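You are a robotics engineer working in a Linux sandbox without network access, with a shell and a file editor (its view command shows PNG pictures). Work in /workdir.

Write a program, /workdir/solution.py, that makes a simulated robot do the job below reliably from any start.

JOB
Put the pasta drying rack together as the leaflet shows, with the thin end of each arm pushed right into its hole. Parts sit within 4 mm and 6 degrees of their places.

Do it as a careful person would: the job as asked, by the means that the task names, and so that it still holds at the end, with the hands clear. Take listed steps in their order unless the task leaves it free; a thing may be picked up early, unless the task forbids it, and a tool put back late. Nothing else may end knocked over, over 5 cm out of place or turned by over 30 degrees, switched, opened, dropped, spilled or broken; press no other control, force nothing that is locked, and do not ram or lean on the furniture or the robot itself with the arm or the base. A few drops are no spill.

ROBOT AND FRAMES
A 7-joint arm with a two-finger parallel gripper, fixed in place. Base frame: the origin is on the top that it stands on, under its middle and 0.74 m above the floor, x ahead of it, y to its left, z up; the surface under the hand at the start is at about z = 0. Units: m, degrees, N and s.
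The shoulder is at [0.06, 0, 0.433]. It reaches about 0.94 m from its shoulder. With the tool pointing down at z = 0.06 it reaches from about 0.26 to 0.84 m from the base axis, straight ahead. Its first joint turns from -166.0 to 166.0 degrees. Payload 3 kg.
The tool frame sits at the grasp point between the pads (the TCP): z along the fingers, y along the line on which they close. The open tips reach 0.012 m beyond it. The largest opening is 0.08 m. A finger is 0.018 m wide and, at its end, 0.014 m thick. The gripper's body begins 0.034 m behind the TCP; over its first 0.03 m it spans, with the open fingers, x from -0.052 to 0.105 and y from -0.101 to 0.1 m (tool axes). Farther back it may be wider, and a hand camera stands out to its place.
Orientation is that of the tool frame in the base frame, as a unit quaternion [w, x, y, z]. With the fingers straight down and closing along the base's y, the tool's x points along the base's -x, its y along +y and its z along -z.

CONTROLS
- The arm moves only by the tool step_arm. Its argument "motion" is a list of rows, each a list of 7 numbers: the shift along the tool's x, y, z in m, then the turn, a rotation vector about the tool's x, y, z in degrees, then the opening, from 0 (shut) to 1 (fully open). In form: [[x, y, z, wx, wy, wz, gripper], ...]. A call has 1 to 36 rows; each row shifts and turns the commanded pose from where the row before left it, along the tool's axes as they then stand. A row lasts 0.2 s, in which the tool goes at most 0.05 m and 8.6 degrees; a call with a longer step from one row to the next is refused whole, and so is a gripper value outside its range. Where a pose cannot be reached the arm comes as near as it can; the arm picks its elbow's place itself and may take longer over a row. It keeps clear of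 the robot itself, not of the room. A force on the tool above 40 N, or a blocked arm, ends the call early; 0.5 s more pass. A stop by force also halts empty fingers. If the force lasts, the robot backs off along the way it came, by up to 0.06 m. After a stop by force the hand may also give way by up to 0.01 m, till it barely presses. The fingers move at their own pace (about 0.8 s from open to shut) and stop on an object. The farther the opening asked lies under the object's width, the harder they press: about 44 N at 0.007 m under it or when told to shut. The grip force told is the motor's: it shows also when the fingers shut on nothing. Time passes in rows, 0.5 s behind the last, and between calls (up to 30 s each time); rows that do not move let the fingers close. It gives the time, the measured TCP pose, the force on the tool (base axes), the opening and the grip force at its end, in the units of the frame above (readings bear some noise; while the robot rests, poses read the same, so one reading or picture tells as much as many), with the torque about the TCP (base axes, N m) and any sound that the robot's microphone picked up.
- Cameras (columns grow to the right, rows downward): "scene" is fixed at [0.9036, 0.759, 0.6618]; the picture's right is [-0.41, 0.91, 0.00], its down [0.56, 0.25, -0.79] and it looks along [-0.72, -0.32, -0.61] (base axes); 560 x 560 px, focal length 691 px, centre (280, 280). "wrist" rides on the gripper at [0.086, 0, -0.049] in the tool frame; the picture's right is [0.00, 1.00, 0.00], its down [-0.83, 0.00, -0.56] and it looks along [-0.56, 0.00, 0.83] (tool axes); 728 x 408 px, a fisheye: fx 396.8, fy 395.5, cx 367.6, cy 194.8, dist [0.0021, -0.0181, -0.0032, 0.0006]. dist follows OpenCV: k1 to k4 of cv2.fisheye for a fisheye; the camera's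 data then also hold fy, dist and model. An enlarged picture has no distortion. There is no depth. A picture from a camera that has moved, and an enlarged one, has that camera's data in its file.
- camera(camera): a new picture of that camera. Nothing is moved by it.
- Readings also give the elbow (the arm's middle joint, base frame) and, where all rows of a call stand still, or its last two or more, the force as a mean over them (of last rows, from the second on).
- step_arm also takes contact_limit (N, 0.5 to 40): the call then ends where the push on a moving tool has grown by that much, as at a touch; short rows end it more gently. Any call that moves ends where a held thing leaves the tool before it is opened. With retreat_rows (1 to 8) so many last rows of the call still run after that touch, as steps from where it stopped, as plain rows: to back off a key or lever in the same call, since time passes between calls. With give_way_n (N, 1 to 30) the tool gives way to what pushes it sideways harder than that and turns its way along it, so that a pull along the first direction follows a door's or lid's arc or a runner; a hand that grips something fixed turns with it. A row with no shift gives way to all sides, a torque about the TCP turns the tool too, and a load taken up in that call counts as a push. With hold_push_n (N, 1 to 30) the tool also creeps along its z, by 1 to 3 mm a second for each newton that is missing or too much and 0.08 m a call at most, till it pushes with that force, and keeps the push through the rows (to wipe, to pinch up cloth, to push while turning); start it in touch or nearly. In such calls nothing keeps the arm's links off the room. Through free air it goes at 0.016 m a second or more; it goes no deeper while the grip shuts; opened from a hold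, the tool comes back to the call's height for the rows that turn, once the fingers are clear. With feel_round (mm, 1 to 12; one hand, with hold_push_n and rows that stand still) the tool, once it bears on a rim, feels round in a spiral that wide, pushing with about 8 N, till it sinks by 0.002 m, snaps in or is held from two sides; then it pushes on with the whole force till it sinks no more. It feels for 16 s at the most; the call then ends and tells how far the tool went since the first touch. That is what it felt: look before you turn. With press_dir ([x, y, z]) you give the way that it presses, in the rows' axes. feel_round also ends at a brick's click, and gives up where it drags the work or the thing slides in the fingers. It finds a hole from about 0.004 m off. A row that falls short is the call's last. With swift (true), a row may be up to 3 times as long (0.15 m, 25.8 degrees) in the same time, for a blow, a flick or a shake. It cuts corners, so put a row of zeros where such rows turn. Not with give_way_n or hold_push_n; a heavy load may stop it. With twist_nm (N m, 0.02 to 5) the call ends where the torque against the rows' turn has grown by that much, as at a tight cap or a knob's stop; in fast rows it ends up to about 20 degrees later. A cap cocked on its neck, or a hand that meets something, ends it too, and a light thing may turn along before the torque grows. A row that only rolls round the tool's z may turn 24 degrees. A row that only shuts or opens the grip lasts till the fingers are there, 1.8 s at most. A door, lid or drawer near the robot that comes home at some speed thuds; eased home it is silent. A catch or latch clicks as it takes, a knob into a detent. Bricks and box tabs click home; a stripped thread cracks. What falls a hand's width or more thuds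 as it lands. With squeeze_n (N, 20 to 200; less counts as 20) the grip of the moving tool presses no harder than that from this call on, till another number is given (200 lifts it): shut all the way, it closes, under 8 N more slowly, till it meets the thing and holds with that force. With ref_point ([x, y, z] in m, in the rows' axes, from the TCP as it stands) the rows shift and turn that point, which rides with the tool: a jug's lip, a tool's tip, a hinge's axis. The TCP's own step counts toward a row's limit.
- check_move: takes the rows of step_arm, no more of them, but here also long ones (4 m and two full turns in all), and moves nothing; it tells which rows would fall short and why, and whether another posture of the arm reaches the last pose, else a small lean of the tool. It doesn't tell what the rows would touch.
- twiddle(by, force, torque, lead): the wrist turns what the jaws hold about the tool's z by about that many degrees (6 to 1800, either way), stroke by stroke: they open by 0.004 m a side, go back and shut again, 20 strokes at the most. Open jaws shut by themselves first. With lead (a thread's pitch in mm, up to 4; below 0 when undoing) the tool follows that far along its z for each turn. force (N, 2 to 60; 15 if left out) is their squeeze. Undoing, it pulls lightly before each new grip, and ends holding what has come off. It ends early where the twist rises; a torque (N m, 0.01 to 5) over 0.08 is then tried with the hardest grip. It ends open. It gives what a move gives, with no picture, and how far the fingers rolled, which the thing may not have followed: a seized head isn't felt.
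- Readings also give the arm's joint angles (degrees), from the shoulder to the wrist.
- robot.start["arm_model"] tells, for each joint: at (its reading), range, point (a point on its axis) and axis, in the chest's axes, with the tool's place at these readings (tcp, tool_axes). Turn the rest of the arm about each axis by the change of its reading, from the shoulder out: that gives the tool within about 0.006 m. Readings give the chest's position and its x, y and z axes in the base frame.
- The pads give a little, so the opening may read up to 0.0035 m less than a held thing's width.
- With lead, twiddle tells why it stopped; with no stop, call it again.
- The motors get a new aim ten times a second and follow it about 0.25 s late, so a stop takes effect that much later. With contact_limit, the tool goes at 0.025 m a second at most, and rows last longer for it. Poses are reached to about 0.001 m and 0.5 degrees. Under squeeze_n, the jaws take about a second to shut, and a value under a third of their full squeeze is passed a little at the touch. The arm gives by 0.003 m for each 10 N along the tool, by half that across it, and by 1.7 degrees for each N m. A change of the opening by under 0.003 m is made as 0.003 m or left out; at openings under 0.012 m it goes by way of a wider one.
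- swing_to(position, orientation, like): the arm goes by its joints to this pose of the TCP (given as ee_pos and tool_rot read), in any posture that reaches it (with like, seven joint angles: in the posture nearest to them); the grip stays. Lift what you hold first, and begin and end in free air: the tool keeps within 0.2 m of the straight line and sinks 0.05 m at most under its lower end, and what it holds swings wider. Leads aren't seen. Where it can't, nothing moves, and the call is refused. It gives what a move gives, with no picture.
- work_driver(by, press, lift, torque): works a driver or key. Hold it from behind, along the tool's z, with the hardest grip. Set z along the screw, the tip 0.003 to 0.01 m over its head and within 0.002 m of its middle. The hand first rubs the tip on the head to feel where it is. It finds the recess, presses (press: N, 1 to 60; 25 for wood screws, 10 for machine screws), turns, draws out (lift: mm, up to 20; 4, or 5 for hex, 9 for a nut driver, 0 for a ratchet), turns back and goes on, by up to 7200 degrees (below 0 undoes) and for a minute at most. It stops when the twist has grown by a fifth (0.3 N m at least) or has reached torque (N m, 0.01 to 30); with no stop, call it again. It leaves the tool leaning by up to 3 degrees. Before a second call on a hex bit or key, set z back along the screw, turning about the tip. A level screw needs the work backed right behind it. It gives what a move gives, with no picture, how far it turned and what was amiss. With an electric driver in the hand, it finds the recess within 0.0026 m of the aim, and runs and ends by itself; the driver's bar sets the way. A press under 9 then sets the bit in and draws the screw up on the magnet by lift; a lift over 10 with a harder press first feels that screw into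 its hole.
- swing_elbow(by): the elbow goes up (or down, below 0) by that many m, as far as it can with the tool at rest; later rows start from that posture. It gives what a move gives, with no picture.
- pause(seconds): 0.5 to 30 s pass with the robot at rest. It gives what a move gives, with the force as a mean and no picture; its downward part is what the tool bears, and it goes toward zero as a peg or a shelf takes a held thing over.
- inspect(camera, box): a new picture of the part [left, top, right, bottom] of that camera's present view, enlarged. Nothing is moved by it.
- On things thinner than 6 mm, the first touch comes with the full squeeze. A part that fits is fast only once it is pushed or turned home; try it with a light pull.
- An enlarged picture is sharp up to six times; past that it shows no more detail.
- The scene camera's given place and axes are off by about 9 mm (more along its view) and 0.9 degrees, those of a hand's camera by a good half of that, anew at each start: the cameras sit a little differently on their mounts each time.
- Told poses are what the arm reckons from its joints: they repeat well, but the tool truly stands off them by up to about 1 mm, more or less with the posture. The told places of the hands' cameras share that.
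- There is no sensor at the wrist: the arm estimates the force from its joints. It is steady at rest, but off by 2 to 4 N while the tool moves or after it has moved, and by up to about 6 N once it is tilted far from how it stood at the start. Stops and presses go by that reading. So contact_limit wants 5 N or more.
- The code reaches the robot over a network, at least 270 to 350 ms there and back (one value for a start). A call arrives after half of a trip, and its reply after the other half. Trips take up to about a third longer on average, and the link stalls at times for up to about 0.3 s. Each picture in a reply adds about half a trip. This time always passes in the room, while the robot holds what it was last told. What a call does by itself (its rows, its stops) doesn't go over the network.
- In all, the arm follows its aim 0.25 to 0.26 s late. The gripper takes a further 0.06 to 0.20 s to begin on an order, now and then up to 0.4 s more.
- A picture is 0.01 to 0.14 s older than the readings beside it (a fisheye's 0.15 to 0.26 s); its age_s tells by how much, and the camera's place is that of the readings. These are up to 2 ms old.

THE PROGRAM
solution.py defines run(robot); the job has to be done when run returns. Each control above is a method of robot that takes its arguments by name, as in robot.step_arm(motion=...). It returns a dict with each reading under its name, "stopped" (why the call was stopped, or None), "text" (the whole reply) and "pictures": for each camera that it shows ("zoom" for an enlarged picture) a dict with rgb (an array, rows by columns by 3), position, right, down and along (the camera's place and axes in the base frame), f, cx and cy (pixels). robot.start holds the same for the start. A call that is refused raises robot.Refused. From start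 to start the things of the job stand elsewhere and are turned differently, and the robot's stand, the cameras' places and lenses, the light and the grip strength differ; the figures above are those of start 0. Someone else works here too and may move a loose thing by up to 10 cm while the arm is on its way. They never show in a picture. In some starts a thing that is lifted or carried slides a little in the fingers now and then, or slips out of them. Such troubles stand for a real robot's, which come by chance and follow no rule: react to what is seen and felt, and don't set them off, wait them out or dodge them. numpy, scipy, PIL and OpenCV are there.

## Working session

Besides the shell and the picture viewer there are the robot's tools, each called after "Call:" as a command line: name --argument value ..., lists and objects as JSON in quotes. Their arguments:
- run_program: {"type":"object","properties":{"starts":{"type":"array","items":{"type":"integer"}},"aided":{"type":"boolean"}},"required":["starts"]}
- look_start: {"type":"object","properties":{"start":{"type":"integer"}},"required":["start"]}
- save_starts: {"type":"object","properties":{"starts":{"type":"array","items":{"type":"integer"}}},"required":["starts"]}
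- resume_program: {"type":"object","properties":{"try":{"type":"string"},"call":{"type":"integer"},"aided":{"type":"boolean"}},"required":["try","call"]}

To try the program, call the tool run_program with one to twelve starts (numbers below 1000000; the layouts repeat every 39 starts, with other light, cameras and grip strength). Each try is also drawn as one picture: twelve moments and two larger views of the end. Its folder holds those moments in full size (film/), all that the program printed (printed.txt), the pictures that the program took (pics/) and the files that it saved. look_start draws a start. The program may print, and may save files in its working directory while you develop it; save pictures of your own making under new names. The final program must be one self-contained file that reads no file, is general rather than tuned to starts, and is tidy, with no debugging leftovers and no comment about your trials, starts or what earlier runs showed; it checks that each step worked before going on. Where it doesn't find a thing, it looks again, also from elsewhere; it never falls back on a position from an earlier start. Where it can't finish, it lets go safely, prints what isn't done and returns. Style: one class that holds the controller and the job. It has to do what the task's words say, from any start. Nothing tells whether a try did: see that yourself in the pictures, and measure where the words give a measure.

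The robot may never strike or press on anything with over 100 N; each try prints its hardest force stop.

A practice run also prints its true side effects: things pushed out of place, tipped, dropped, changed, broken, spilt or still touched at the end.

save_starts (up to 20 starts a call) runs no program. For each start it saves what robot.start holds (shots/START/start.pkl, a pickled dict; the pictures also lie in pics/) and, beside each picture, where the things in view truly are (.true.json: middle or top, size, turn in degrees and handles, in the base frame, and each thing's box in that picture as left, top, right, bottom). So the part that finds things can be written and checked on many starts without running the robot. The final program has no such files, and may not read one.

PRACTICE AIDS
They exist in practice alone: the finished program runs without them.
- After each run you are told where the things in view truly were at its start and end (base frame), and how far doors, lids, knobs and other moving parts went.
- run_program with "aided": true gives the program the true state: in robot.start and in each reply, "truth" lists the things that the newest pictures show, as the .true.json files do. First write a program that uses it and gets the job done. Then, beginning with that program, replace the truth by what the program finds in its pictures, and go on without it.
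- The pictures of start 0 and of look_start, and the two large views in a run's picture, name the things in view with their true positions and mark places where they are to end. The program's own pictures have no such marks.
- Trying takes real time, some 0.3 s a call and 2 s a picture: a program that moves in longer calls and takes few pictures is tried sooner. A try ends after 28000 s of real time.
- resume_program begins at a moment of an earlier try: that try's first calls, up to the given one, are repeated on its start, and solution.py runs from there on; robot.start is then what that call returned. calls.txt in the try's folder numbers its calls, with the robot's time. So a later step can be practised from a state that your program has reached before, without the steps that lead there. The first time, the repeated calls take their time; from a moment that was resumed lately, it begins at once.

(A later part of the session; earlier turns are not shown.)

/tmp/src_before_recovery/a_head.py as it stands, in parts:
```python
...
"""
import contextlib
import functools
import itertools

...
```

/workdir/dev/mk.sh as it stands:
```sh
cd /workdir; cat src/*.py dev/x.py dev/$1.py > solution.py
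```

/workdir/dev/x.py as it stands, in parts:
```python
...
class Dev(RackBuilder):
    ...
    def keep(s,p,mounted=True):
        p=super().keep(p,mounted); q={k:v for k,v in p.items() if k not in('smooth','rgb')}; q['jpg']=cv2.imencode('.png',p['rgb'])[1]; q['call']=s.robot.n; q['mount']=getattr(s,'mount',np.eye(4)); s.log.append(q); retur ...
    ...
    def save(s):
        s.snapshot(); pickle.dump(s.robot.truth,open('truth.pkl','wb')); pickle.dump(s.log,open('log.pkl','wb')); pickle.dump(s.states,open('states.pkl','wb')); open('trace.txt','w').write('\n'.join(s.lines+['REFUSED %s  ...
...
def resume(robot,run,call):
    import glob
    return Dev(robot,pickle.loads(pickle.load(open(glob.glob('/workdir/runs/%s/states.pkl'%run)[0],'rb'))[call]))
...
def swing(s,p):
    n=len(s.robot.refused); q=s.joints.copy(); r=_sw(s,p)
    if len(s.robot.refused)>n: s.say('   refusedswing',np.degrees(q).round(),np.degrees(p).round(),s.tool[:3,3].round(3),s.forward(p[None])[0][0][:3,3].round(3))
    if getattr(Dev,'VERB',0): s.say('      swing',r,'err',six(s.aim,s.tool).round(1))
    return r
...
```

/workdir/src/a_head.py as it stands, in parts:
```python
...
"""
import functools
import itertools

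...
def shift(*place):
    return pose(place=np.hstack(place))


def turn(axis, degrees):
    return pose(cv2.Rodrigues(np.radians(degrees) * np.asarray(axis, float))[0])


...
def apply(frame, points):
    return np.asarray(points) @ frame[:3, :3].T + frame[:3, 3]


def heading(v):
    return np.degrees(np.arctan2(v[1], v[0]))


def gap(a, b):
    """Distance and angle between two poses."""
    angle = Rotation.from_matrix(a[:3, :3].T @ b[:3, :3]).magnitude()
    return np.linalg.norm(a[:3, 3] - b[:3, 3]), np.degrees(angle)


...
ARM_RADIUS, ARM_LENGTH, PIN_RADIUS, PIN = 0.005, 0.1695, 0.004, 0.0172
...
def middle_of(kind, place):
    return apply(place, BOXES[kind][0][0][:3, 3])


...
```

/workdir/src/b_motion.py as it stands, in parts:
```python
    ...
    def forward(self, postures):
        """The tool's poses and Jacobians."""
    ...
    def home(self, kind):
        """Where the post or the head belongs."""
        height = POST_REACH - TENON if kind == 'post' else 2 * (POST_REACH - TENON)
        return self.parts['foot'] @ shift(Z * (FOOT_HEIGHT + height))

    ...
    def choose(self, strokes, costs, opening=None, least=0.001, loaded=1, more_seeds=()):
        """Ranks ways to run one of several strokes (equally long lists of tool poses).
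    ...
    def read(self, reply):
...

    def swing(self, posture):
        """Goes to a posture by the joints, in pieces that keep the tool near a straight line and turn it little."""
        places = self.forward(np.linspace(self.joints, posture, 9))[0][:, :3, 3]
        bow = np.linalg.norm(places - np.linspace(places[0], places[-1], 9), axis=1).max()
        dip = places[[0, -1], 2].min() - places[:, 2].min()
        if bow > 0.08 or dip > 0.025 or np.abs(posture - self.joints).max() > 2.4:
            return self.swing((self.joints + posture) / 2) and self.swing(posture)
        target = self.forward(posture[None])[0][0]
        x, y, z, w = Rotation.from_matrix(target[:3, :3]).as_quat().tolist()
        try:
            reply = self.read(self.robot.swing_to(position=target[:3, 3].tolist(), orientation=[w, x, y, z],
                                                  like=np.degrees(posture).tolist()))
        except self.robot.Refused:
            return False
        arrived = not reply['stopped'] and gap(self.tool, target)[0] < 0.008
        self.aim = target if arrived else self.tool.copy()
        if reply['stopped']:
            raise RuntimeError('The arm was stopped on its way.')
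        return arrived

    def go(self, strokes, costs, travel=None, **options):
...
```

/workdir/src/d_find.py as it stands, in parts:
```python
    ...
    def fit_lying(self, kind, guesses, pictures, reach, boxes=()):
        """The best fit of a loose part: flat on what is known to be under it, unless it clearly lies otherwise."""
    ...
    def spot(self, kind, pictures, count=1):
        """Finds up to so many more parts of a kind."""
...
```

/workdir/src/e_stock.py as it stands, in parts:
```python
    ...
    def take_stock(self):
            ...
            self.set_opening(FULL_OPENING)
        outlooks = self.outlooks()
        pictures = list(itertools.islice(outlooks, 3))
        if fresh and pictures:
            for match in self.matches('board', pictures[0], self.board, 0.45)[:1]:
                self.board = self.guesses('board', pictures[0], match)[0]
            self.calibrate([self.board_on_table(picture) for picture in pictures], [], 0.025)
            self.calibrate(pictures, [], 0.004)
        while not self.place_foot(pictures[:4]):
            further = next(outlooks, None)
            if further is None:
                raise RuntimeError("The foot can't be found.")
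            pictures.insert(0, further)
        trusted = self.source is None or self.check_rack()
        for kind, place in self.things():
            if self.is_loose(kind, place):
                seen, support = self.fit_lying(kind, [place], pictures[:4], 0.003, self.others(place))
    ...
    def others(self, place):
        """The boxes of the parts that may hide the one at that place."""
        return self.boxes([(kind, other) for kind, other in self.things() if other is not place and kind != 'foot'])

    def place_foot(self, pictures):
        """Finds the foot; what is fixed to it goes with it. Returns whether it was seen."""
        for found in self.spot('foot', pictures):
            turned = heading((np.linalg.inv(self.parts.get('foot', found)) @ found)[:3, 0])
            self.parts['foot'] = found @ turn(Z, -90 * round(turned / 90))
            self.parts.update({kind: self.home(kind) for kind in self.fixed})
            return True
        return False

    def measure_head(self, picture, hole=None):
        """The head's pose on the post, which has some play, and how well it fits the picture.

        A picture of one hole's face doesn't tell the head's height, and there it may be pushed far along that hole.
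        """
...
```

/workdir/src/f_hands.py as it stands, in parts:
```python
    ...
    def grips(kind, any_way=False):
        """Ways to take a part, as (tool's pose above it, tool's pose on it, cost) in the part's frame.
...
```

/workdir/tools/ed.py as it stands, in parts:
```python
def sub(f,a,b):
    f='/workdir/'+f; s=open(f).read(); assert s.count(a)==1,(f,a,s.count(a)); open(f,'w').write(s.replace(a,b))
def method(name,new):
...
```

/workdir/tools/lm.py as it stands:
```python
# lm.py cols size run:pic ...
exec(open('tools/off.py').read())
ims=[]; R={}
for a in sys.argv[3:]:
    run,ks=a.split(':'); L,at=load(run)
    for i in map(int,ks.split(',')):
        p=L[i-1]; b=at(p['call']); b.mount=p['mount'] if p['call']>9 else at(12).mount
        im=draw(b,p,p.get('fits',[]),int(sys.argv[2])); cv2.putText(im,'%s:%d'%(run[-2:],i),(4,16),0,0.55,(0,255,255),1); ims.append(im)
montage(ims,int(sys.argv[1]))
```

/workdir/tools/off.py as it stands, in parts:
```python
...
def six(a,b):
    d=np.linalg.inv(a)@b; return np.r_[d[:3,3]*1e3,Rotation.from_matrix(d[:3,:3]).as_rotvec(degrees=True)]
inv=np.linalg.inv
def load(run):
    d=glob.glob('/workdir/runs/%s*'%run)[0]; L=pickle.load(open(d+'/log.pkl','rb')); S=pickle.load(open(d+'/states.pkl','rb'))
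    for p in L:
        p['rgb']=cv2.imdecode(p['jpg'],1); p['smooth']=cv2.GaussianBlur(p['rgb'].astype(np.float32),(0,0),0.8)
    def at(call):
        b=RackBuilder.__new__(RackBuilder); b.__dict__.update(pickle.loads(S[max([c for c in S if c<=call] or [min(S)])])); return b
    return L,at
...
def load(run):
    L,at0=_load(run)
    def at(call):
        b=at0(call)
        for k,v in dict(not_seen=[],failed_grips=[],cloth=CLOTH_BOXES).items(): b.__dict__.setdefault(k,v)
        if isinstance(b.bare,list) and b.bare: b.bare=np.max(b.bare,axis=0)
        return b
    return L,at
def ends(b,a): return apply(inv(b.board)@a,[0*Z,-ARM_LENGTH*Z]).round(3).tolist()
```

View /workdir/out/a.png

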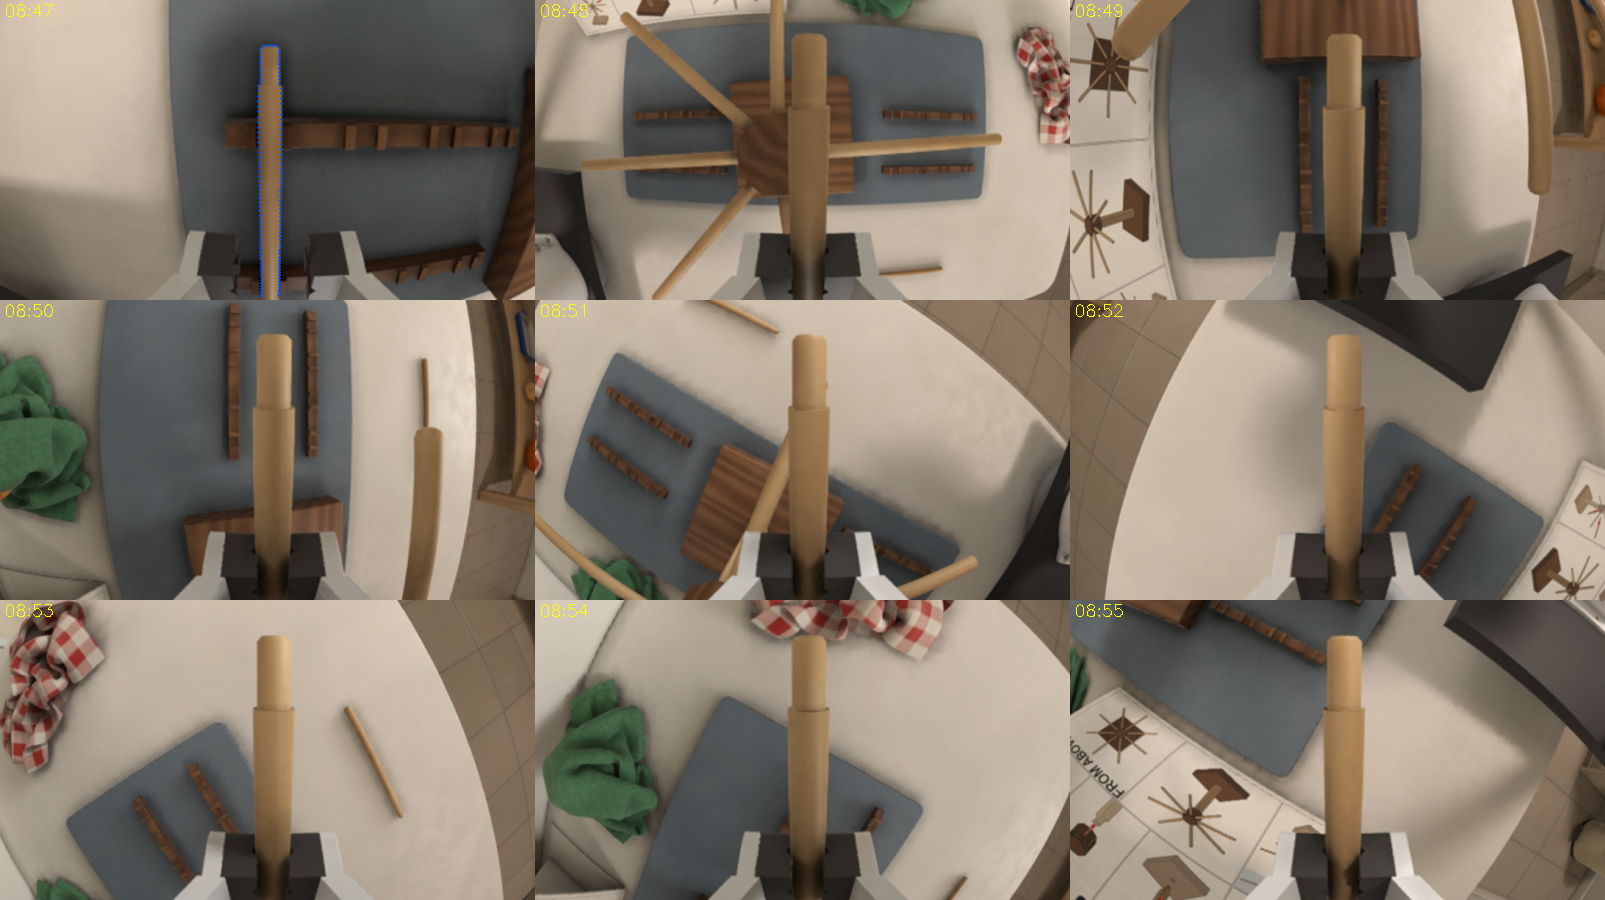

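```bash
cd /workdir && grep -H refusedswing runs/030_start54/trace.txt runs/034_start83/trace.txt runs/038_start92/trace.txt runs/038_start97/trace.txt runs/039_start98/trace.txt | sed 's/runs.//; s/.trace.txt//; s/refusedswing//' | awk '{$1=$1};1' | cut -c1-170
```

```text
030_start54:[17 37s p1] [ 12. 17. 2. 128. 23. 59. 29.] [ 12. 38. 5. 100. 16. 105. -165.] [0.5 0.17 0.22] [0.46 0.2 0.23]
030_start54:[17 37s p1] [ 12. 17. 2. 128. 23. 59. 29.] [ -12. 44. 33. 101. 4. 102. -153.] [0.5 0.17 0.22] [0.46 0.2 0.23]
030_start54:[17 37s p1] [ 12. 17. 2. 128. 23. 59. 29.] [ 34. 40. -19. 99. 25. 109. -174.] [0.5 0.17 0.22] [0.46 0.2 0.23]
030_start54:[17 37s p1] [ 12. 17. 2. 128. 23. 59. 29.] [ -3. 12. 9. 148. 87. 63. -158.] [0.5 0.17 0.22] [0.45 0.19 0.23]
030_start54:[17 37s p1] [ 12. 17. 2. 128. 23. 59. 29.] [ -28. 14. 33. 148. 85. 58. -157.] [0.5 0.17 0.22] [0.45 0.19 0.23]
034_start83:[275 772s p59] [ -7. 18. -54. 136. -143. -21. -69.] [ -53. 27. 29. 132. -84. 26. -134.] [ 0.3 -0.33 0.23] [ 0.55 -0.2 0.17]
034_start83:[275 772s p59] [ -7. 18. -54. 136. -143. -21. -69.] [ -99. 36. 113. 127. -26. 74. -199.] [ 0.3 -0.33 0.23] [0.52 0.05 0.45]
034_start83:[275 772s p59] [ -7. 18. -54. 136. -143. -21. -69.] [ 38. -3. -60. 143. -80. 12. -133.] [ 0.3 -0.33 0.23] [ 0.56 -0.16 0.33]
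034_start83:[275 772s p59] [ -7. 18. -54. 136. -143. -21. -69.] [ 84. -23. -67. 150. -17. 46. -196.] [ 0.3 -0.33 0.23] [0.44 0.15 0.3 ]
034_start83:[275 772s p59] [ -7. 18. -54. 136. -143. -21. -69.] [ 37. -2. -59. 143. -79. 12. -134.] [ 0.3 -0.33 0.23] [ 0.56 -0.16 0.33]
034_start83:[275 772s p59] [ -7. 18. -54. 136. -143. -21. -69.] [ 82. -21. -64. 150. -15. 46. -198.] [ 0.3 -0.33 0.23] [0.44 0.15 0.3 ]
034_start83:[275 772s p59] [ -7. 18. -54. 136. -143. -21. -69.] [ 6. 9. -35. 135. -91. 7. -86.] [ 0.3 -0.33 0.23] [ 0.57 -0.22 0.3 ]
034_start83:[275 772s p59] [ -7. 18. -54. 136. -143. -21. -69.] [ 20. 1. -16. 133. -40. 35. -103.] [ 0.3 -0.33 0.23] [0.61 0.01 0.36]
034_start83:[275 772s p59] [ -7. 18. -54. 136. -143. -21. -69.] [-20. 0. 6. 142. -60. 10. -97.] [ 0.3 -0.33 0.23] [ 0.59 -0.09 0.34]
034_start83:[275 772s p59] [ -7. 18. -54. 136. -143. -21. -69.] [ -33. -17. 67. 147. 23. 42. -125.] [ 0.3 -0.33 0.23] [0.43 0.23 0.3 ]
034_start83:[275 772s p59] [ -7. 18. -54. 136. -143. -21. -69.] [-48. 20. 19. 134. -90. 1. -95.] [ 0.3 -0.33 0.23] [ 0.57 -0.18 0.23]
034_start83:[275 772s p59] [ -7. 18. -54. 136. -143. -21. -69.] [ -89. 23. 91. 131. -37. 24. -120.] [ 0.3 -0.33 0.23] [0.65 0.04 0.41]
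034_start83:[275 772s p59] [ -7. 18. -54. 136. -143. -21. -69.] [ 21. 11. -30. 127. -83. 29. -55.] [ 0.3 -0.33 0.23] [ 0.66 -0.12 0.35]
034_start83:[275 772s p59] [ -7. 18. -54. 136. -143. -21. -69.] [ 49. 4. -6. 118. -23. 79. -42.] [ 0.3 -0.33 0.23] [0.47 0.28 0.39]
034_start83:[275 772s p59] [ -7. 18. -54. 136. -143. -21. -69.] [ 4. 11. -13. 127. -84. 29. -55.] [ 0.3 -0.33 0.23] [ 0.66 -0.12 0.33]
034_start83:[275 772s p59] [ -7. 18. -54. 136. -143. -21. -69.] [ 16. 5. 28. 118. -25. 80. -40.] [ 0.3 -0.33 0.23] [0.47 0.28 0.39]
034_start83:[275 772s p59] [ -7. 18. -54. 136. -143. -21. -69.] [ 42. 12. -51. 127. -81. 28. -57.] [ 0.3 -0.33 0.23] [ 0.66 -0.13 0.37]
034_start83:[275 772s p59] [ -7. 18. -54. 136. -143. -21. -69.] [ 91. 6. -49. 118. -19. 77. -45.] [ 0.3 -0.33 0.23] [0.47 0.28 0.39]
038_start92:[186 492s p41] [ 30. 44. 41. 147. -137. 25. -77.] [ 8. -3. 62. 143. -142. -17. -56.] [0.05 0.36 0.07] [0.12 0.4 0.29]
038_start97:[185 489s p41] [ -18. 0. 3. 136. -157. -28. -99.] [ 9. 3. -2. 136. -90. 6. -92.] [ 0.46 -0.04 0.31] [0.6 0.14 0.35]
038_start97:[185 489s p41] [ -18. 0. 3. 136. -157. -28. -99.] [ 36. 5. -6. 135. -22. 39. -86.] [ 0.46 -0.04 0.31] [0.52 0.24 0.3 ]
038_start97:[185 489s p41] [ -18. 0. 3. 136. -157. -28. -99.] [ -7. 3. 15. 136. -92. 6. -91.] [ 0.46 -0.04 0.31] [0.6 0.14 0.35]
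038_start97:[185 489s p41] [ -18. 0. 3. 136. -157. -28. -99.] [ 3. 5. 27. 135. -26. 40. -83.] [ 0.46 -0.04 0.31] [0.52 0.24 0.3 ]
038_start97:[185 489s p41] [ -18. 0. 3. 136. -157. -28. -99.] [ 31. 4. -23. 136. -86. 5. -95.] [ 0.46 -0.04 0.31] [0.6 0.14 0.34]
038_start97:[185 489s p41] [ -18. 0. 3. 136. -157. -28. -99.] [ 79. 7. -49. 136. -14. 37. -92.] [ 0.46 -0.04 0.31] [0.52 0.24 0.3 ]
038_start97:[185 489s p41] [ -18. 0. 3. 136. -157. -28. -99.] [ 31. 12. -30. 126. -85. 11. -110.] [ 0.46 -0.04 0.31] [0.67 0.05 0.34]
038_start97:[185 489s p41] [ -18. 0. 3. 136. -157. -28. -99.] [ 79. 24. -62. 116. -12. 49. -122.] [ 0.46 -0.04 0.31] [0.64 0.15 0.37]
038_start97:[185 489s p41] [ -18. 0. 3. 136. -157. -28. -99.] [-21. 4. 18. 128. -99. 3. -51.] [ 0.46 -0.04 0.31] [0.66 0.04 0.4 ]
038_start97:[185 489s p41] [ -18. 0. 3. 136. -157. -28. -99.] [-25. 8. 32. 121. -40. 33. -3.] [ 0.46 -0.04 0.31] [0.69 0.06 0.41]
038_start97:[185 489s p41] [ -18. 0. 3. 136. -157. -28. -99.] [ 39. -5. -20. 120. -49. 16. -40.] [ 0.46 -0.04 0.31] [0.67 0.23 0.58]
038_start97:[185 489s p41] [ -18. 0. 3. 136. -157. -28. -99.] [ -15. 23. 1. 104. -66. 1. -159.] [ 0.46 -0.04 0.31] [ 0.8 -0.1 0.42]
038_start97:[185 489s p41] [ -18. 0. 3. 136. -157. -28. -99.] [ -32. 35. 15. 101. -62. 6. -160.] [ 0.46 -0.04 0.31] [ 0.79 -0.17 0.31]
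038_start97:[185 489s p41] [ -18. 0. 3. 136. -157. -28. -99.] [ -18. 22. 7. 113. -93. -5. -138.] [ 0.46 -0.04 0.31] [ 0.73 -0.02 0.34]
038_start97:[185 489s p41] [ -18. 0. 3. 136. -157. -28. -99.] [ -18. 45. 11. 91. -28. 17. -177.] [ 0.46 -0.04 0.31] [ 0.84 -0.1 0.25]
038_start97:[185 489s p41] [ -18. 0. 3. 136. -157. -28. -99.] [ 4. -1. -21. 145. -94. 1. -77.] [ 0.46 -0.04 0.31] [ 0.55 -0.06 0.32]
038_start97:[185 489s p41] [ -18. 0. 3. 136. -157. -28. -99.] [ 27. -2. -44. 154. -30. 30. -55.] [ 0.46 -0.04 0.31] [ 0.45 -0.13 0.24]
039_start98:[31 79s p10] [ 71. 38. 2. 93. -10. 78. -12.] [ 38. 46. 15. 96. 42. 97. -145.] [0.25 0.55 0.22] [0.26 0.5 0.23]
```

```bash
cd /workdir && cat dev/g1.py; python - <<'E'
import pickle
print(list(pickle.load(open('runs/039_start108/states.pkl','rb'))))
E
cat > dev/g3.py <<'E'
def run(robot):
    b=resume(robot,'039_start108',202); b.read(robot.start); q0=b.joints.copy()
    print(np.degrees(q0).round())
    def raw(q):
        target=b.forward(q[None])[0][0]; x,y,z,w=Rotation.from_matrix(target[:3,:3]).as_quat().tolist(); t=b.t
        try:
            r=b.read(b.robot.swing_to(position=target[:3,3].tolist(),orientation=[w,x,y,z],like=np.degrees(q).tolist()))
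            print('ok',np.degrees(q).round(),'->',np.degrees(b.joints).round(),'%.1fs'%(b.t-t)); return True
        except b.robot.Refused as e: print('NO',np.degrees(q).round(),str(e)[:60]); return False
    for d in ([5,0,0,0,0,0,0],[0,0,0,0,0,5,0],[0,0,0,0,0,15,0],[0,0,0,0,0,30,0],[0,0,0,0,-30,0,0],[0,0,0,0,-30,20,0],[0,0,0,0,0,0,-30],[0,0,0,-15,0,0,0],[0,0,0,0,0,-10,0],[-12,8,0,-8,-27,18,-23],[-25,17,0,-16,-55,37,-46]):
        if raw(q0+np.radians(d)): raw(q0)
E
sh dev/mk.sh g3
```

```text
def run(robot):
    b=resume(robot,'034_start85',203)
    b.glide(b.aim@shift(-0.052*X)); b.held='hanging arm',np.eye(4); b.stale=True
    drive(b)
[0, 15, 32, 39, 49, 57, 65, 71, 83, 92, 105, 112, 128, 135, 147, 156, 170, 179, 193, 202, 203, 206, 232, 256, 280, 305, 330, 354, 378, 402, 426, 451, 475, 511]
```

Call:
resume_program --try "runs/039_start108" --call 203 --aided true

```text
start 108: the program ran to its end; ended at 578 s after 20 calls; force stops 0; side effects: dr arm3 is still touched; picture: runs/040_start108/film.png
truly, at the start (base frame, m): rack foot middle [0.523, 0.277, 0.029], turned -176.0 degrees; rack post middle [0.37, 0.417, 0.025], turned 75.0 degrees; rack head middle [0.668, 0.424, 0.036], turned -176.0 degrees; rack arm middle [0.397, 0.268, 0.029], turned -89.0 degrees; rack arm middle [0.352, 0.267, 0.029], turned -89.0 degrees; rack arm middle [0.307, 0.267, 0.029], turned -89.0 degrees; rack arm middle [0.262, 0.266, 0.029], turned -89.0 degrees; rack arm middle [0.687, 0.27, 0.029], turned -89.0 degrees; rack arm middle [0.732, 0.271, 0.029], turned -89.0 degrees; rack arm middle [0.777, 0.271, 0.029], turned -89.0 degrees; rack arm middle [0.822, 0.271, 0.029], turned -89.0 degrees; drying rack leaflet middle [0.3, 0.58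, 0.133], turned 0.0 degrees; drying rack board middle [0.541, 0.314, 0.014], turned 1.0 degrees
truly, at the end (base frame, m): rack foot middle [0.523, 0.277, 0.029], turned -176.0 degrees; rack post middle [0.523, 0.277, 0.136], turned 94.0 degrees; rack head middle [0.523, 0.276, 0.25], turned -176.0 degrees; rack arm middle [0.535, 0.179, 0.262], turned -83.0 degrees; rack arm middle [0.46, 0.202, 0.263], turned -131.0 degrees; rack arm middle [0.448, 0.339, 0.262], turned 140.0 degrees; rack arm middle [0.218, 0.481, 0.449], turned -101.0 degrees; rack arm middle [0.519, 0.374, 0.262], turned 92.0 degrees; rack arm middle [0.621, 0.284, 0.262], turned 4.0 degrees; rack arm middle [0.425, 0.268, 0.262], turned -176.0 degrees; rack arm middle [0.725, 0.025, 0.005], turned 0.0 degrees; drying rack leaflet middle [0.3, 0.58, 0.133], turned 0.0 degrees
[ 85. -12.  -0. 138. 106.  -9.  77.]
ok [ 90. -12.  -0. 138. 106.  -9.  77.] -> [ 88. -13.   2. 139. 105.  -8.  78.] 1.3s
ok [ 85. -12.  -0. 138. 106.  -9.  77.] -> [ 84. -13.   1. 139. 105.  -9.  77.] 1.3s
ok [ 85. -12.  -0. 138. 106.  -4.  77.] -> [ 84. -12.   0. 139. 105.  -4.  78.] 1.2s
ok [ 85. -12.  -0. 138. 106.  -9.  77.] -> [ 86. -13.  -1. 139. 104.  -9.  79.] 1.3s
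ok [ 85. -12.  -0. 138. 106.   6.  77.] -> [ 85. -12.   0. 138. 105.   6.  77.] 1.4s
ok [ 85. -12.  -0. 138. 106.  -9.  77.] -> [ 86. -12.  -0. 139. 104.  -9.  79.] 1.5s
ok [ 85. -12.  -0. 138. 106.  21.  77.] -> [ 86. -12.  -1. 138. 105.  21.  77.] 1.7s
ok [ 85. -12.  -0. 138. 106.  -9.  77.] -> [ 83. -13.   2. 140. 102.  -9.  81.] 1.8s
ok [ 85. -12.  -0. 138.  76.  -9.  77.] -> [ 84. -12.   1. 138.  78.  -9.  75.] 1.7s
ok [ 85. -12.  -0. 138. 106.  -9.  77.] -> [ 83. -13.   2. 140. 101.  -8.  82.] 1.8s
ok [ 85. -12.  -0. 138.  76.  11.  77.] -> [ 81. -12.   3. 138.  76.  12.  76.] 1.8s
ok [ 85. -12.  -0. 138. 106.  -9.  77.] -> [ 85. -13.   0. 139. 102.  -9.  80.] 1.7s
ok [ 85. -12.  -0. 138. 106.  -9.  47.] -> [ 84. -13.   1. 139. 104.  -9.  49.] 1.8s
ok [ 85. -12.  -0. 138. 106.  -9.  77.] -> [ 84. -13.   0. 138. 106.  -8.  77.] 1.9s
ok [ 85. -12.  -0. 124. 106.  -9.  77.] -> [ 84. -13.   1. 124. 102.  -9.  80.] 1.5s
ok [ 85. -12.  -0. 138. 106.  -9.  77.] -> [ 86. -12.  -1. 138. 106.  -9.  76.] 1.5s
ok [ 85. -12.  -0. 138. 106. -19.  77.] -> [ 84. -12.   0. 138. 108. -19.  74.] 1.3s
ok [ 85. -12.  -0. 138. 106.  -9.  77.] -> [ 82. -12.   2. 138. 106.  -9.  77.] 1.3s
NO [ 73.  -4.  -0. 130.  79.   9.  54.] it found no way there; nothing moved
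NO [ 60.   5.  -0. 123.  51.  28.  31.] it found no way there; nothing moved
```

```bash
cd /workdir && python - <<'E'
s=open('dev/g3.py').read()
i=s.index('    for d in')
s=s[:i]+'''    for d in ([-12,0,0,0,0,0,0],[0,8,0,0,0,0,0],[-12,8,0,-8,0,0,0],[0,0,0,0,-27,18,-23],[0,0,0,0,-55,37,-46],[-6,4,0,-4,-13,9,-11],[-40,0,0,0,0,0,0]):
        if raw(q0+np.radians(d)): raw(q0)
    print('walk')
    for q in np.linspace(q0,np.radians([34,23,0,105,-4,65,-14]),11)[1:]: raw(q)
    print('back'); raw(q0)
    b.keep(b.robot.camera(camera='scene')['pictures']['scene'],False); b.save()
'''
open('dev/g3.py','w').write(s)
E
sh dev/mk.sh g3
```

```text
(no output)
```

Call:
resume_program --try "runs/039_start108" --call 203 --aided true

```text
start 108: the program ran to its end; ended at 583 s after 24 calls; force stops 0; side effects: dr arm3 is still touched; picture: runs/041_start108/film.png
truly, at the start (base frame, m): rack foot middle [0.523, 0.277, 0.029], turned -176.0 degrees; rack post middle [0.37, 0.417, 0.025], turned 75.0 degrees; rack head middle [0.668, 0.424, 0.036], turned -176.0 degrees; rack arm middle [0.397, 0.268, 0.029], turned -89.0 degrees; rack arm middle [0.352, 0.267, 0.029], turned -89.0 degrees; rack arm middle [0.307, 0.267, 0.029], turned -89.0 degrees; rack arm middle [0.262, 0.266, 0.029], turned -89.0 degrees; rack arm middle [0.687, 0.27, 0.029], turned -89.0 degrees; rack arm middle [0.732, 0.271, 0.029], turned -89.0 degrees; rack arm middle [0.777, 0.271, 0.029], turned -89.0 degrees; rack arm middle [0.822, 0.271, 0.029], turned -89.0 degrees; drying rack leaflet middle [0.3, 0.58, 0.133], turned 0.0 degrees; drying rack board middle [0.541, 0.314, 0.014], turned 1.0 degrees
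truly, at the end (base frame, m): rack foot middle [0.523, 0.277, 0.029], turned -176.0 degrees; rack post middle [0.523, 0.277, 0.136], turned 94.0 degrees; rack head middle [0.523, 0.276, 0.25], turned -176.0 degrees; rack arm middle [0.535, 0.179, 0.262], turned -83.0 degrees; rack arm middle [0.46, 0.202, 0.263], turned -131.0 degrees; rack arm middle [0.448, 0.339, 0.262], turned 140.0 degrees; rack arm middle [0.569, 0.336, 0.298], turned 50.0 degrees; rack arm middle [0.519, 0.374, 0.262], turned 92.0 degrees; rack arm middle [0.621, 0.284, 0.262], turned 4.0 degrees; rack arm middle [0.425, 0.268, 0.262], turned -176.0 degrees; rack arm middle [0.725, 0.025, 0.005], turned 0.0 degrees; drying rack board middle [0.541, 0.314, 0.014], turned 1.0 degrees; green t-shirt middle [0.691, 0.583, 0.032], its own corners (two of the hem, then the upper outer ends) [[0.696, 0.504, 0.001], [0.687, 0.576, 0.001], [0.789, 0.632, 0.001], [0.614, 0.528, 0.001]], the middle of its top edge [0.713, 0.667, 0.005], 21% lying open; drying rack leaflet middle [0.3, 0.58, 0.133], turned 0.0 degrees
[ 85. -12.  -0. 138. 106.  -9.  77.]
ok [ 73. -12.  -0. 138. 106.  -9.  77.] -> [ 76. -12.  -3. 138. 107.  -9.  75.] 1.6s
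ok [ 85. -12.  -0. 138. 106.  -9.  77.] -> [ 83. -13.   2. 139. 104.  -9.  78.] 1.5s
ok [ 85.  -4.  -0. 138. 106.  -9.  77.] -> [ 82.  -5.   3. 139. 105.  -8.  78.] 1.3s
ok [ 85. -12.  -0. 138. 106.  -9.  77.] -> [ 81. -13.   4. 139. 105.  -8.  77.] 1.6s
ok [ 73.  -4.  -0. 130. 106.  -9.  77.] -> [ 73.  -5.  -0. 131. 103.  -9.  80.] 1.5s
ok [ 85. -12.  -0. 138. 106.  -9.  77.] -> [ 85. -13.   0. 139. 103.  -9.  80.] 2.2s
NO [ 85. -12.  -0. 138.  79.   9.  54.] it found no way there; nothing moved
NO [ 85. -12.  -0. 138.  51.  28.  31.] it found no way there; nothing moved
ok [ 79.  -8.  -0. 134.  93.   0.  66.] -> [ 80.  -8.  -1. 135.  92.  -0.  67.] 2.9s
ok [ 85. -12.  -0. 138. 106.  -9.  77.] -> [ 81. -12.   4. 139. 105.  -8.  78.] 1.4s
ok [ 45. -12.  -0. 138. 106.  -9.  77.] -> [ 46. -12.  -1. 139. 105.  -9.  78.] 2.2s
ok [ 85. -12.  -0. 138. 106.  -9.  77.] -> [ 82. -12.   2. 138. 107.  -9.  76.] 2.2s
walk
ok [ 80.  -9.  -0. 135.  95.  -2.  68.] -> [ 81.  -9.  -1. 135.  97.  -2.  65.] 1.5s
ok [ 75.  -5.  -0. 132.  84.   6.  59.] -> [ 79.  -5.  -4. 132.  84.   5.  58.] 1.3s
ok [ 70.  -2.  -0. 128.  73.  13.  50.] -> [ 76.  -2.  -6. 128.  73.  13.  49.] 1.3s
ok [ 65.   2.  -0. 125.  62.  21.  40.] -> [ 73.   2.  -8. 125.  63.  21.  40.] 1.5s
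ok [ 60.   5.  -0. 122.  51.  28.  31.] -> [ 61.   5.  -2. 122.  51.  28.  31.] 1.4s
ok [ 54.   9.  -0. 118.  40.  35.  22.] -> [ 52.   9.   2. 119.  40.  35.  23.] 1.4s
ok [ 49.  12.  -0. 115.  29.  43.  13.] -> [ 50.  12.  -0. 115.  29.  43.  13.] 1.3s
ok [ 44.  16.  -0. 112.  18.  50.   4.] -> [ 47.  16.  -3. 112.  19.  50.   3.] 1.4s
ok [ 39.  19.  -0. 108.   7.  58.  -5.] -> [ 39.  20.   0. 108.   7.  58.  -5.] 1.4s
ok [ 34.  23.   0. 105.  -4.  65. -14.] -> [ 33.  23.   1. 105.  -4.  65. -14.] 1.5s
back
NO [ 85. -12.  -0. 138. 106.  -9.  77.] it found no way there; nothing moved
```

```bash
cd /workdir && python tools/lm.py 2 408 039_start96:49,50,51,52,63,65; ls runs/039_start96/ runs/039_start96/film
```

```text
runs/039_start96/:
calls.txt
film
film.png
log.pkl
pics
printed.txt
solution.py
states.pkl
trace.txt
truth.pkl

runs/039_start96/film:
00_0s.png
01_47s.png
02_88s.png
03_133s.png
04_188s.png
05_267s.png
06_380s.png
07_527s.png
08_734s.png
09_859s.png
10_1015s.png
11_1154s.png
```

View /workdir/out/a.png

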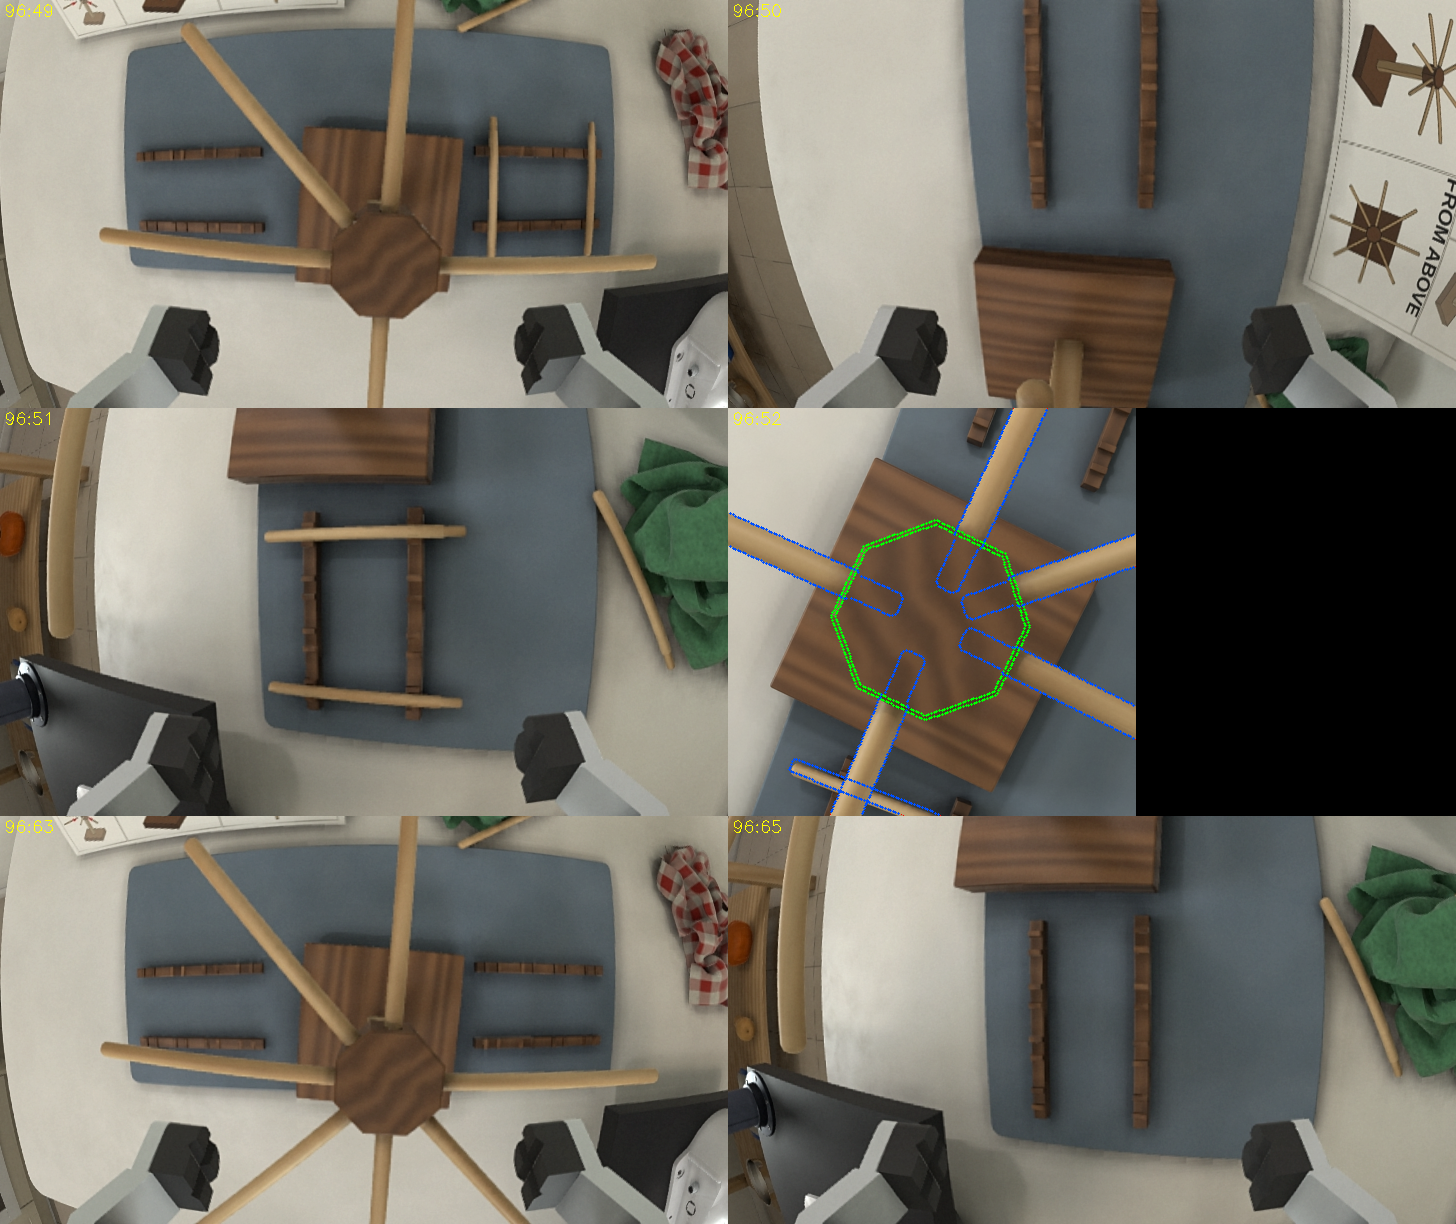

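```bash
cd /workdir && cat tools/ed.py; cat > /tmp/t1.py <<'E'
exec(open('tools/off.py').read())
L,at=load('039_start96'); b=at(248); print(b.filled, ends(b,b.loose_arms[0]))
for f,h,p in b.cloth: print(f[:3,3].round(3),round(heading(f[:3,0])),np.round(h,3),p)
arm=b.loose_arms[0]; full=list(b.cloth)
for name,cl in (('full',full),('low only',full[:1]),('low, no pad',[(full[0][0],full[0][1],0)]),('none',[])):
    b.cloth=cl
    for anyw in (False,True):
        g=b.grips('arm',anyw)
        for op in (0.022,0.016):
            r=b.choose([[arm@a,arm@o] for a,o,_ in g],[c for *_,c in g],op)
            print(name,anyw,op,len(r),[ (g[n][1][:3,3].round(3).tolist(),round(c,1)) for n,_,c in r[:2]])
E
python /tmp/t1.py
```

```text
def sub(f,a,b):
    f='/workdir/'+f; s=open(f).read(); assert s.count(a)==1,(f,a,s.count(a)); open(f,'w').write(s.replace(a,b))
def method(name,new):
    import glob,re
    for f in glob.glob('/workdir/src/*.py'):
        s=open(f).read(); m=re.search(r'(    @staticmethod\n)?    def %s\('%name,s)
        if m:
            e=re.search(r'\n(\n    def |\n    @|\n    # ----|\n\ndef )|\Z',s[m.end():]); j=m.end()+e.start()
            open(f,'w').write(s[:m.start()]+new.strip('\n')+(s[j:] or '\n')); return
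    raise KeyError(name)
{0, 1, 2, 3, 4, 5, 6} [[0.255, 0.23, 0.005], [0.106, 0.149, 0.005]]
[0.163 0.31  0.   ] 82 [0.117 0.083 0.015] 0.015
[0.166 0.309 0.   ] 81 [0.088 0.058 0.05 ] 0.015
[0.162 0.305 0.   ] 81 [0.061 0.033 0.09 ] 0.015
full False 0.022 0 []
full False 0.016 0 []
full True 0.022 0 []
full True 0.016 0 []
low only False 0.022 0 []
low only False 0.016 0 []
low only True 0.022 0 []
low only True 0.016 0 []
low, no pad False 0.022 0 []
low, no pad False 0.016 0 []
low, no pad True 0.022 0 []
low, no pad True 0.016 0 []
none False 0.022 46 [([0.01, 0.0, -0.069], np.float64(2.7)), ([0.01, 0.0, -0.069], np.float64(2.7))]
none False 0.016 46 [([0.01, 0.0, -0.069], np.float64(2.7)), ([0.01, 0.0, -0.069], np.float64(2.7))]
none True 0.022 152 [([0.009, 0.0, -0.083], np.float64(1.5)), ([0.009, 0.0, -0.083], np.float64(1.6))]
none True 0.016 152 [([0.009, 0.0, -0.083], np.float64(1.5)), ([0.009, 0.0, -0.083], np.float64(1.6))]
```

```bash
cd /workdir && cat dev/drop.py; cat > /tmp/t2.py <<'E'
exec(open('tools/off.py').read())
import re,os
for d in sorted(glob.glob('runs/0[2-9]*_start*')):
    if not os.path.exists(d+'/trace.txt') or not os.path.exists(d+'/states.pkl') or d[5:8] in('033',): continue
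    T=open(d+'/trace.txt').read(); S=None
    for m in re.finditer(r'\[(\d+) [^\]]*\] SETBACK The (\w+) slipped',T):
        S=S or pickle.load(open(d+'/states.pkl','rb')); c=int(m[1]); ks=sorted(S)
        try:
            a=pickle.loads(S[max(k for k in ks if k<=c)]); nxt=[k for k in ks if k>c][:1]; b=pickle.loads(S[nxt[0]])
        except Exception as e: print(d,c,'?'); continue
        B=inv(b['board']); tool=apply(B,a['tool'][:3,3]).round(2)
        if m[2]=='arm':
            new=[x for x in b['loose_arms']+([b['source']] if b['held'] else []) if all(np.linalg.norm(middle_of('arm',x)-middle_of('arm',y))>0.01 for y in a['loose_arms'])]
            print(d[5:],c,'tool',tool,'n',len(a['filled']),[apply(B@x,[0*Z,-ARM_LENGTH*Z]).round(2).tolist() for x in new])
        else: print(d[5:],c,m[2],'tool',tool,apply(B,(b['parts'].get(m[2]) if m[2] in b['parts'] else b['source'])[:3,3]).round(2))
E
python /tmp/t2.py
```

```text
RATE={'arm':0.4,'post':0.0,'head':0.0}
class Dropper(Dev):
    drop=None; drops=0
    def lose(s):
        s.drop=None; s.drops+=1; s.say('DROP',s.held[0],'from',apply(inv(s.board),middle_of(s.held[0],s.tool@s.held[1])).round(3),'filled',s.filled)
        s.set_opening(OPENINGS[s.held[0]]); s.set_opening(0)
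    def pick(s,kind,place,grips):
        r=super().pick(kind,place,grips); s.drop=None
        if s.held and s.rng.random()<RATE[kind] and s.drops<6:
            if s.rng.random()<0.25: s.lose()
            else: s.drop=s.rng.integers(1,3)
        return r
    def swing(s,p):
        if s.drop and s.held:
            s.drop-=1
            if s.drop==0:
                s.drop=None; super().swing(s.joints+s.rng.uniform(0.2,1)*(p-s.joints)); s.lose()
        return super().swing(p)
    def take_stock(s):
        old=list(s.loose_arms); super().take_stock()
        for a in s.loose_arms:
            if s.drops and not any(np.linalg.norm(middle_of('arm',a)-middle_of('arm',o))<0.008 for o in old):
                e=apply(inv(s.board)@a,[0*Z,-ARM_LENGTH*Z]); s.say('LANDED',e[0].round(3),e[1].round(3))
        if s.missing(): s.say('MISSING',s.missing())
def run(robot):
    b=Dropper(robot); b.rng=np.random.default_rng(int(abs(robot.start['joint angles'][0]*1000+robot.start['joint angles'][3]*77))); drive(b)
023_start41 53 tool [ 0.27 -0.12  0.09] n 0 [[[0.28, 0.03, 0.03], [0.28, -0.14, 0.03]]]
023_start45 181 tool [ 0.18 -0.16  0.23] n 5 [[[0.05, -0.26, 0.01], [0.2, -0.34, 0.01]]]
023_start52 146 tool [-0.27 -0.02  0.09] n 0 [[[-0.27, 0.04, 0.03], [-0.28, -0.13, 0.03]]]
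023_start53 154 tool [0.09 0.15 0.31] n 3 []
023_start53 213 tool [-0.02 -0.32  0.07] n 5 [[[-0.04, 0.1, 0.02], [0.13, 0.12, 0.02]]]
023_start53 242 tool [ 0.13 -0.31  0.02] n 5 [[[-0.1, -0.32, 0.01], [0.07, -0.32, 0.01]], [[0.09, -0.33, 0.01], [0.21, -0.21, 0.01]]]
023_start53 263 tool [-0.19 -0.28  0.22] n 5 [[[0.23, -0.2, 0.01], [0.11, -0.32, 0.01]]]
031_start57 17 post tool [-0.15  0.1   0.08] [-0.17  0.11  0.03]
031_start61 156 tool [ 0.13 -0.08  0.3 ] n 2 [[[0.09, -0.06, 0.03], [0.24, -0.14, 0.03]]]
031_start62 149 tool [ 0.14 -0.17  0.34] n 3 [[[-0.1, -0.3, 0.01], [0.07, -0.3, 0.01]], [[0.19, -0.4, 0.01], [0.34, -0.32, 0.01]]]
031_start67 74 tool [ 0.03 -0.27  0.09] n 0 [[[0.09, -0.18, 0.01], [0.03, -0.34, 0.01]]]
034_start77 40 head tool [0.1  0.09 0.11] [0.1  0.09 0.01]
034_start77 218 tool [-0.28  0.02  0.12] n 6 [[[-0.31, 0.08, 0.04], [-0.26, -0.08, 0.02]]]
034_start84 59 tool [ 0.28 -0.26  0.17] n 0 [[[0.13, -0.23, 0.01], [0.29, -0.29, 0.01]]]
034_start85 210 tool [ 0.03 -0.15  0.35] n 7 [[[-0.26, -0.04, 0.03], [-0.15, -0.17, 0.03]], [[-0.0, -0.06, 0.26], [-0.17, -0.08, 0.26]]]
038_start88 46 head tool [0.11 0.1  0.11] [0.11 0.1  0.01]
039_start101 122 tool [ 0.16 -0.03  0.09] n 2 [[[-0.27, 0.04, 0.03], [-0.28, -0.13, 0.03]], [[0.15, 0.04, 0.03], [0.15, -0.13, 0.03]]]
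039_start101 164 tool [ 0.16 -0.02  0.09] n 3 [[[0.15, 0.04, 0.03], [0.15, -0.13, 0.03]]]
039_start104 222 tool [-0.06 -0.31  0.2 ] n 5 [[[-0.14, -0.32, 0.01], [0.03, -0.29, 0.01]]]
039_start104 244 tool [-0.21 -0.25  0.06] n 5 [[[-0.14, -0.25, 0.01], [-0.31, -0.25, 0.01]]]
039_start104 315 tool [-0.04 -0.24  0.3 ] n 7 [[[-0.1, -0.21, 0.01], [0.04, -0.3, 0.01]]]
039_start96 184 tool [0.22 0.12 0.25] n 5 [[[0.25, 0.23, 0.0], [0.11, 0.15, 0.0]]]
039_start98 78 tool [ 0.04 -0.28  0.09] n 0 [[[0.1, -0.25, 0.01], [-0.05, -0.31, 0.01]]]
```

```bash
cd /workdir && cat > /tmp/e1.py <<'E'
exec(open('tools/ed.py').read())
method('swing','''
    def swing(self, posture):
        """Goes to a posture by the joints, in pieces that keep the tool near a straight line and aren't refused."""
        places = self.forward(np.linspace(self.joints, posture, 9))[0][:, :3, 3]
        bow = np.linalg.norm(places - np.linspace(places[0], places[-1], 9), axis=1).max()
        dip = places[[0, -1], 2].min() - places[:, 2].min()
        span = np.abs(posture - self.joints).max()
        if bow < 0.08 and dip < 0.025 and span < 2.4:
            target = self.forward(posture[None])[0][0]
            x, y, z, w = Rotation.from_matrix(target[:3, :3]).as_quat().tolist()
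            with contextlib.suppress(self.robot.Refused):
                reply = self.read(self.robot.swing_to(position=target[:3, 3].tolist(), orientation=[w, x, y, z],
                                                      like=np.degrees(posture).tolist()))
                arrived = not reply['stopped'] and gap(self.tool, target)[0] < 0.008
                self.aim = target if arrived else self.tool.copy()
                if reply['stopped']:
                    raise RuntimeError('The arm was stopped on its way.')
                return arrived
        return span > 0.2 and self.swing((self.joints + posture) / 2) and self.swing(posture)
''')
sub('src/a_head.py','import functools\n','import contextlib\nimport functools\n')
method('place_foot','''
    def place_foot(self, pictures):
        """Finds the foot, much of which may be hidden; what is fixed to it goes along. Returns whether it was seen."""
        found = self.spot('foot', pictures)
        if not found and 'foot' in self.parts:
            seen, support = self.fit_lying('foot', [self.parts['foot']], pictures, 0.004, self.others(None))
            found = [seen] if support > 0.6 else []
        for foot in found:
            turned = heading((np.linalg.inv(self.parts.get('foot', foot)) @ foot)[:3, 0])
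            self.parts['foot'] = foot @ turn(Z, -90 * round(turned / 90))
            self.parts.update({kind: self.home(kind) for kind in self.fixed})
        return bool(found)
''')
E
python /tmp/e1.py; cat > /tmp/t3.py <<'E'
exec(open('tools/off.py').read())
L,at=load('039_start108'); b=at(206); f0=b.parts['foot'].copy()
for ps in (L[47:50],L[56:59]):
    print(b.spot('foot',ps)); s,sup=b.fit_lying('foot',[f0],ps,0.004,b.others(None)); print(six(f0,s),sup)
    for d in (0.005,0.01,0.02,0.05):
        s,sup=b.fit_lying('foot',[f0@shift(d,0,0)],ps,0.004,b.others(None)); print(d,six(f0,s),sup)
E
python /tmp/t3.py; python - <<'E'
import json
for n in (0,5,20):
  for t in json.load(open(f'/workdir/shots/{n}/pics/000_scene.true.json'))['things']:
    if 'shirt' in t['name'] or 'towel' in t['name']: print({k:v for k,v in t.items() if k in('name','size','centre','top')})
E
```

```text
[]
[ 0.564  0.893  0.02  -0.001  0.001 -0.151] 0.7277836378909289
0.005 [ 0.576  0.892  0.017 -0.001  0.001 -0.148] 0.7243423648781114
0.01 [ 7.828  0.86   0.032 -0.     0.    -0.04 ] 0.3791842814110512
0.02 [19.704  1.022  0.042 -0.     0.     0.237] 0.2471676200062689
0.05 [49.8    1.154  0.025 -0.     0.     0.371] 0.1920141509594954
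[]
[ 0.199  0.102 -0.007 -0.     0.001  0.219] 0.6927836067009658
0.005 [ 0.2    0.091 -0.01  -0.     0.001  0.229] 0.6922395692732706
0.01 [ 7.719  0.114  0.023 -0.     0.     0.233] 0.4230167779744856
0.02 [16.379  0.194  0.025 -0.     0.     0.36 ] 0.29111124300299135
0.05 [49.911  0.616  0.015 -0.    -0.     0.869] 0.172165537024135
{'name': 'green t-shirt', 'centre': [0.591, 0.533, 0.032]}
{'name': 'green t-shirt', 'centre': [0.583, 0.36, 0.032]}
{'name': 'red tea towel', 'centre': [0.41, -0.023, 0.02]}
```

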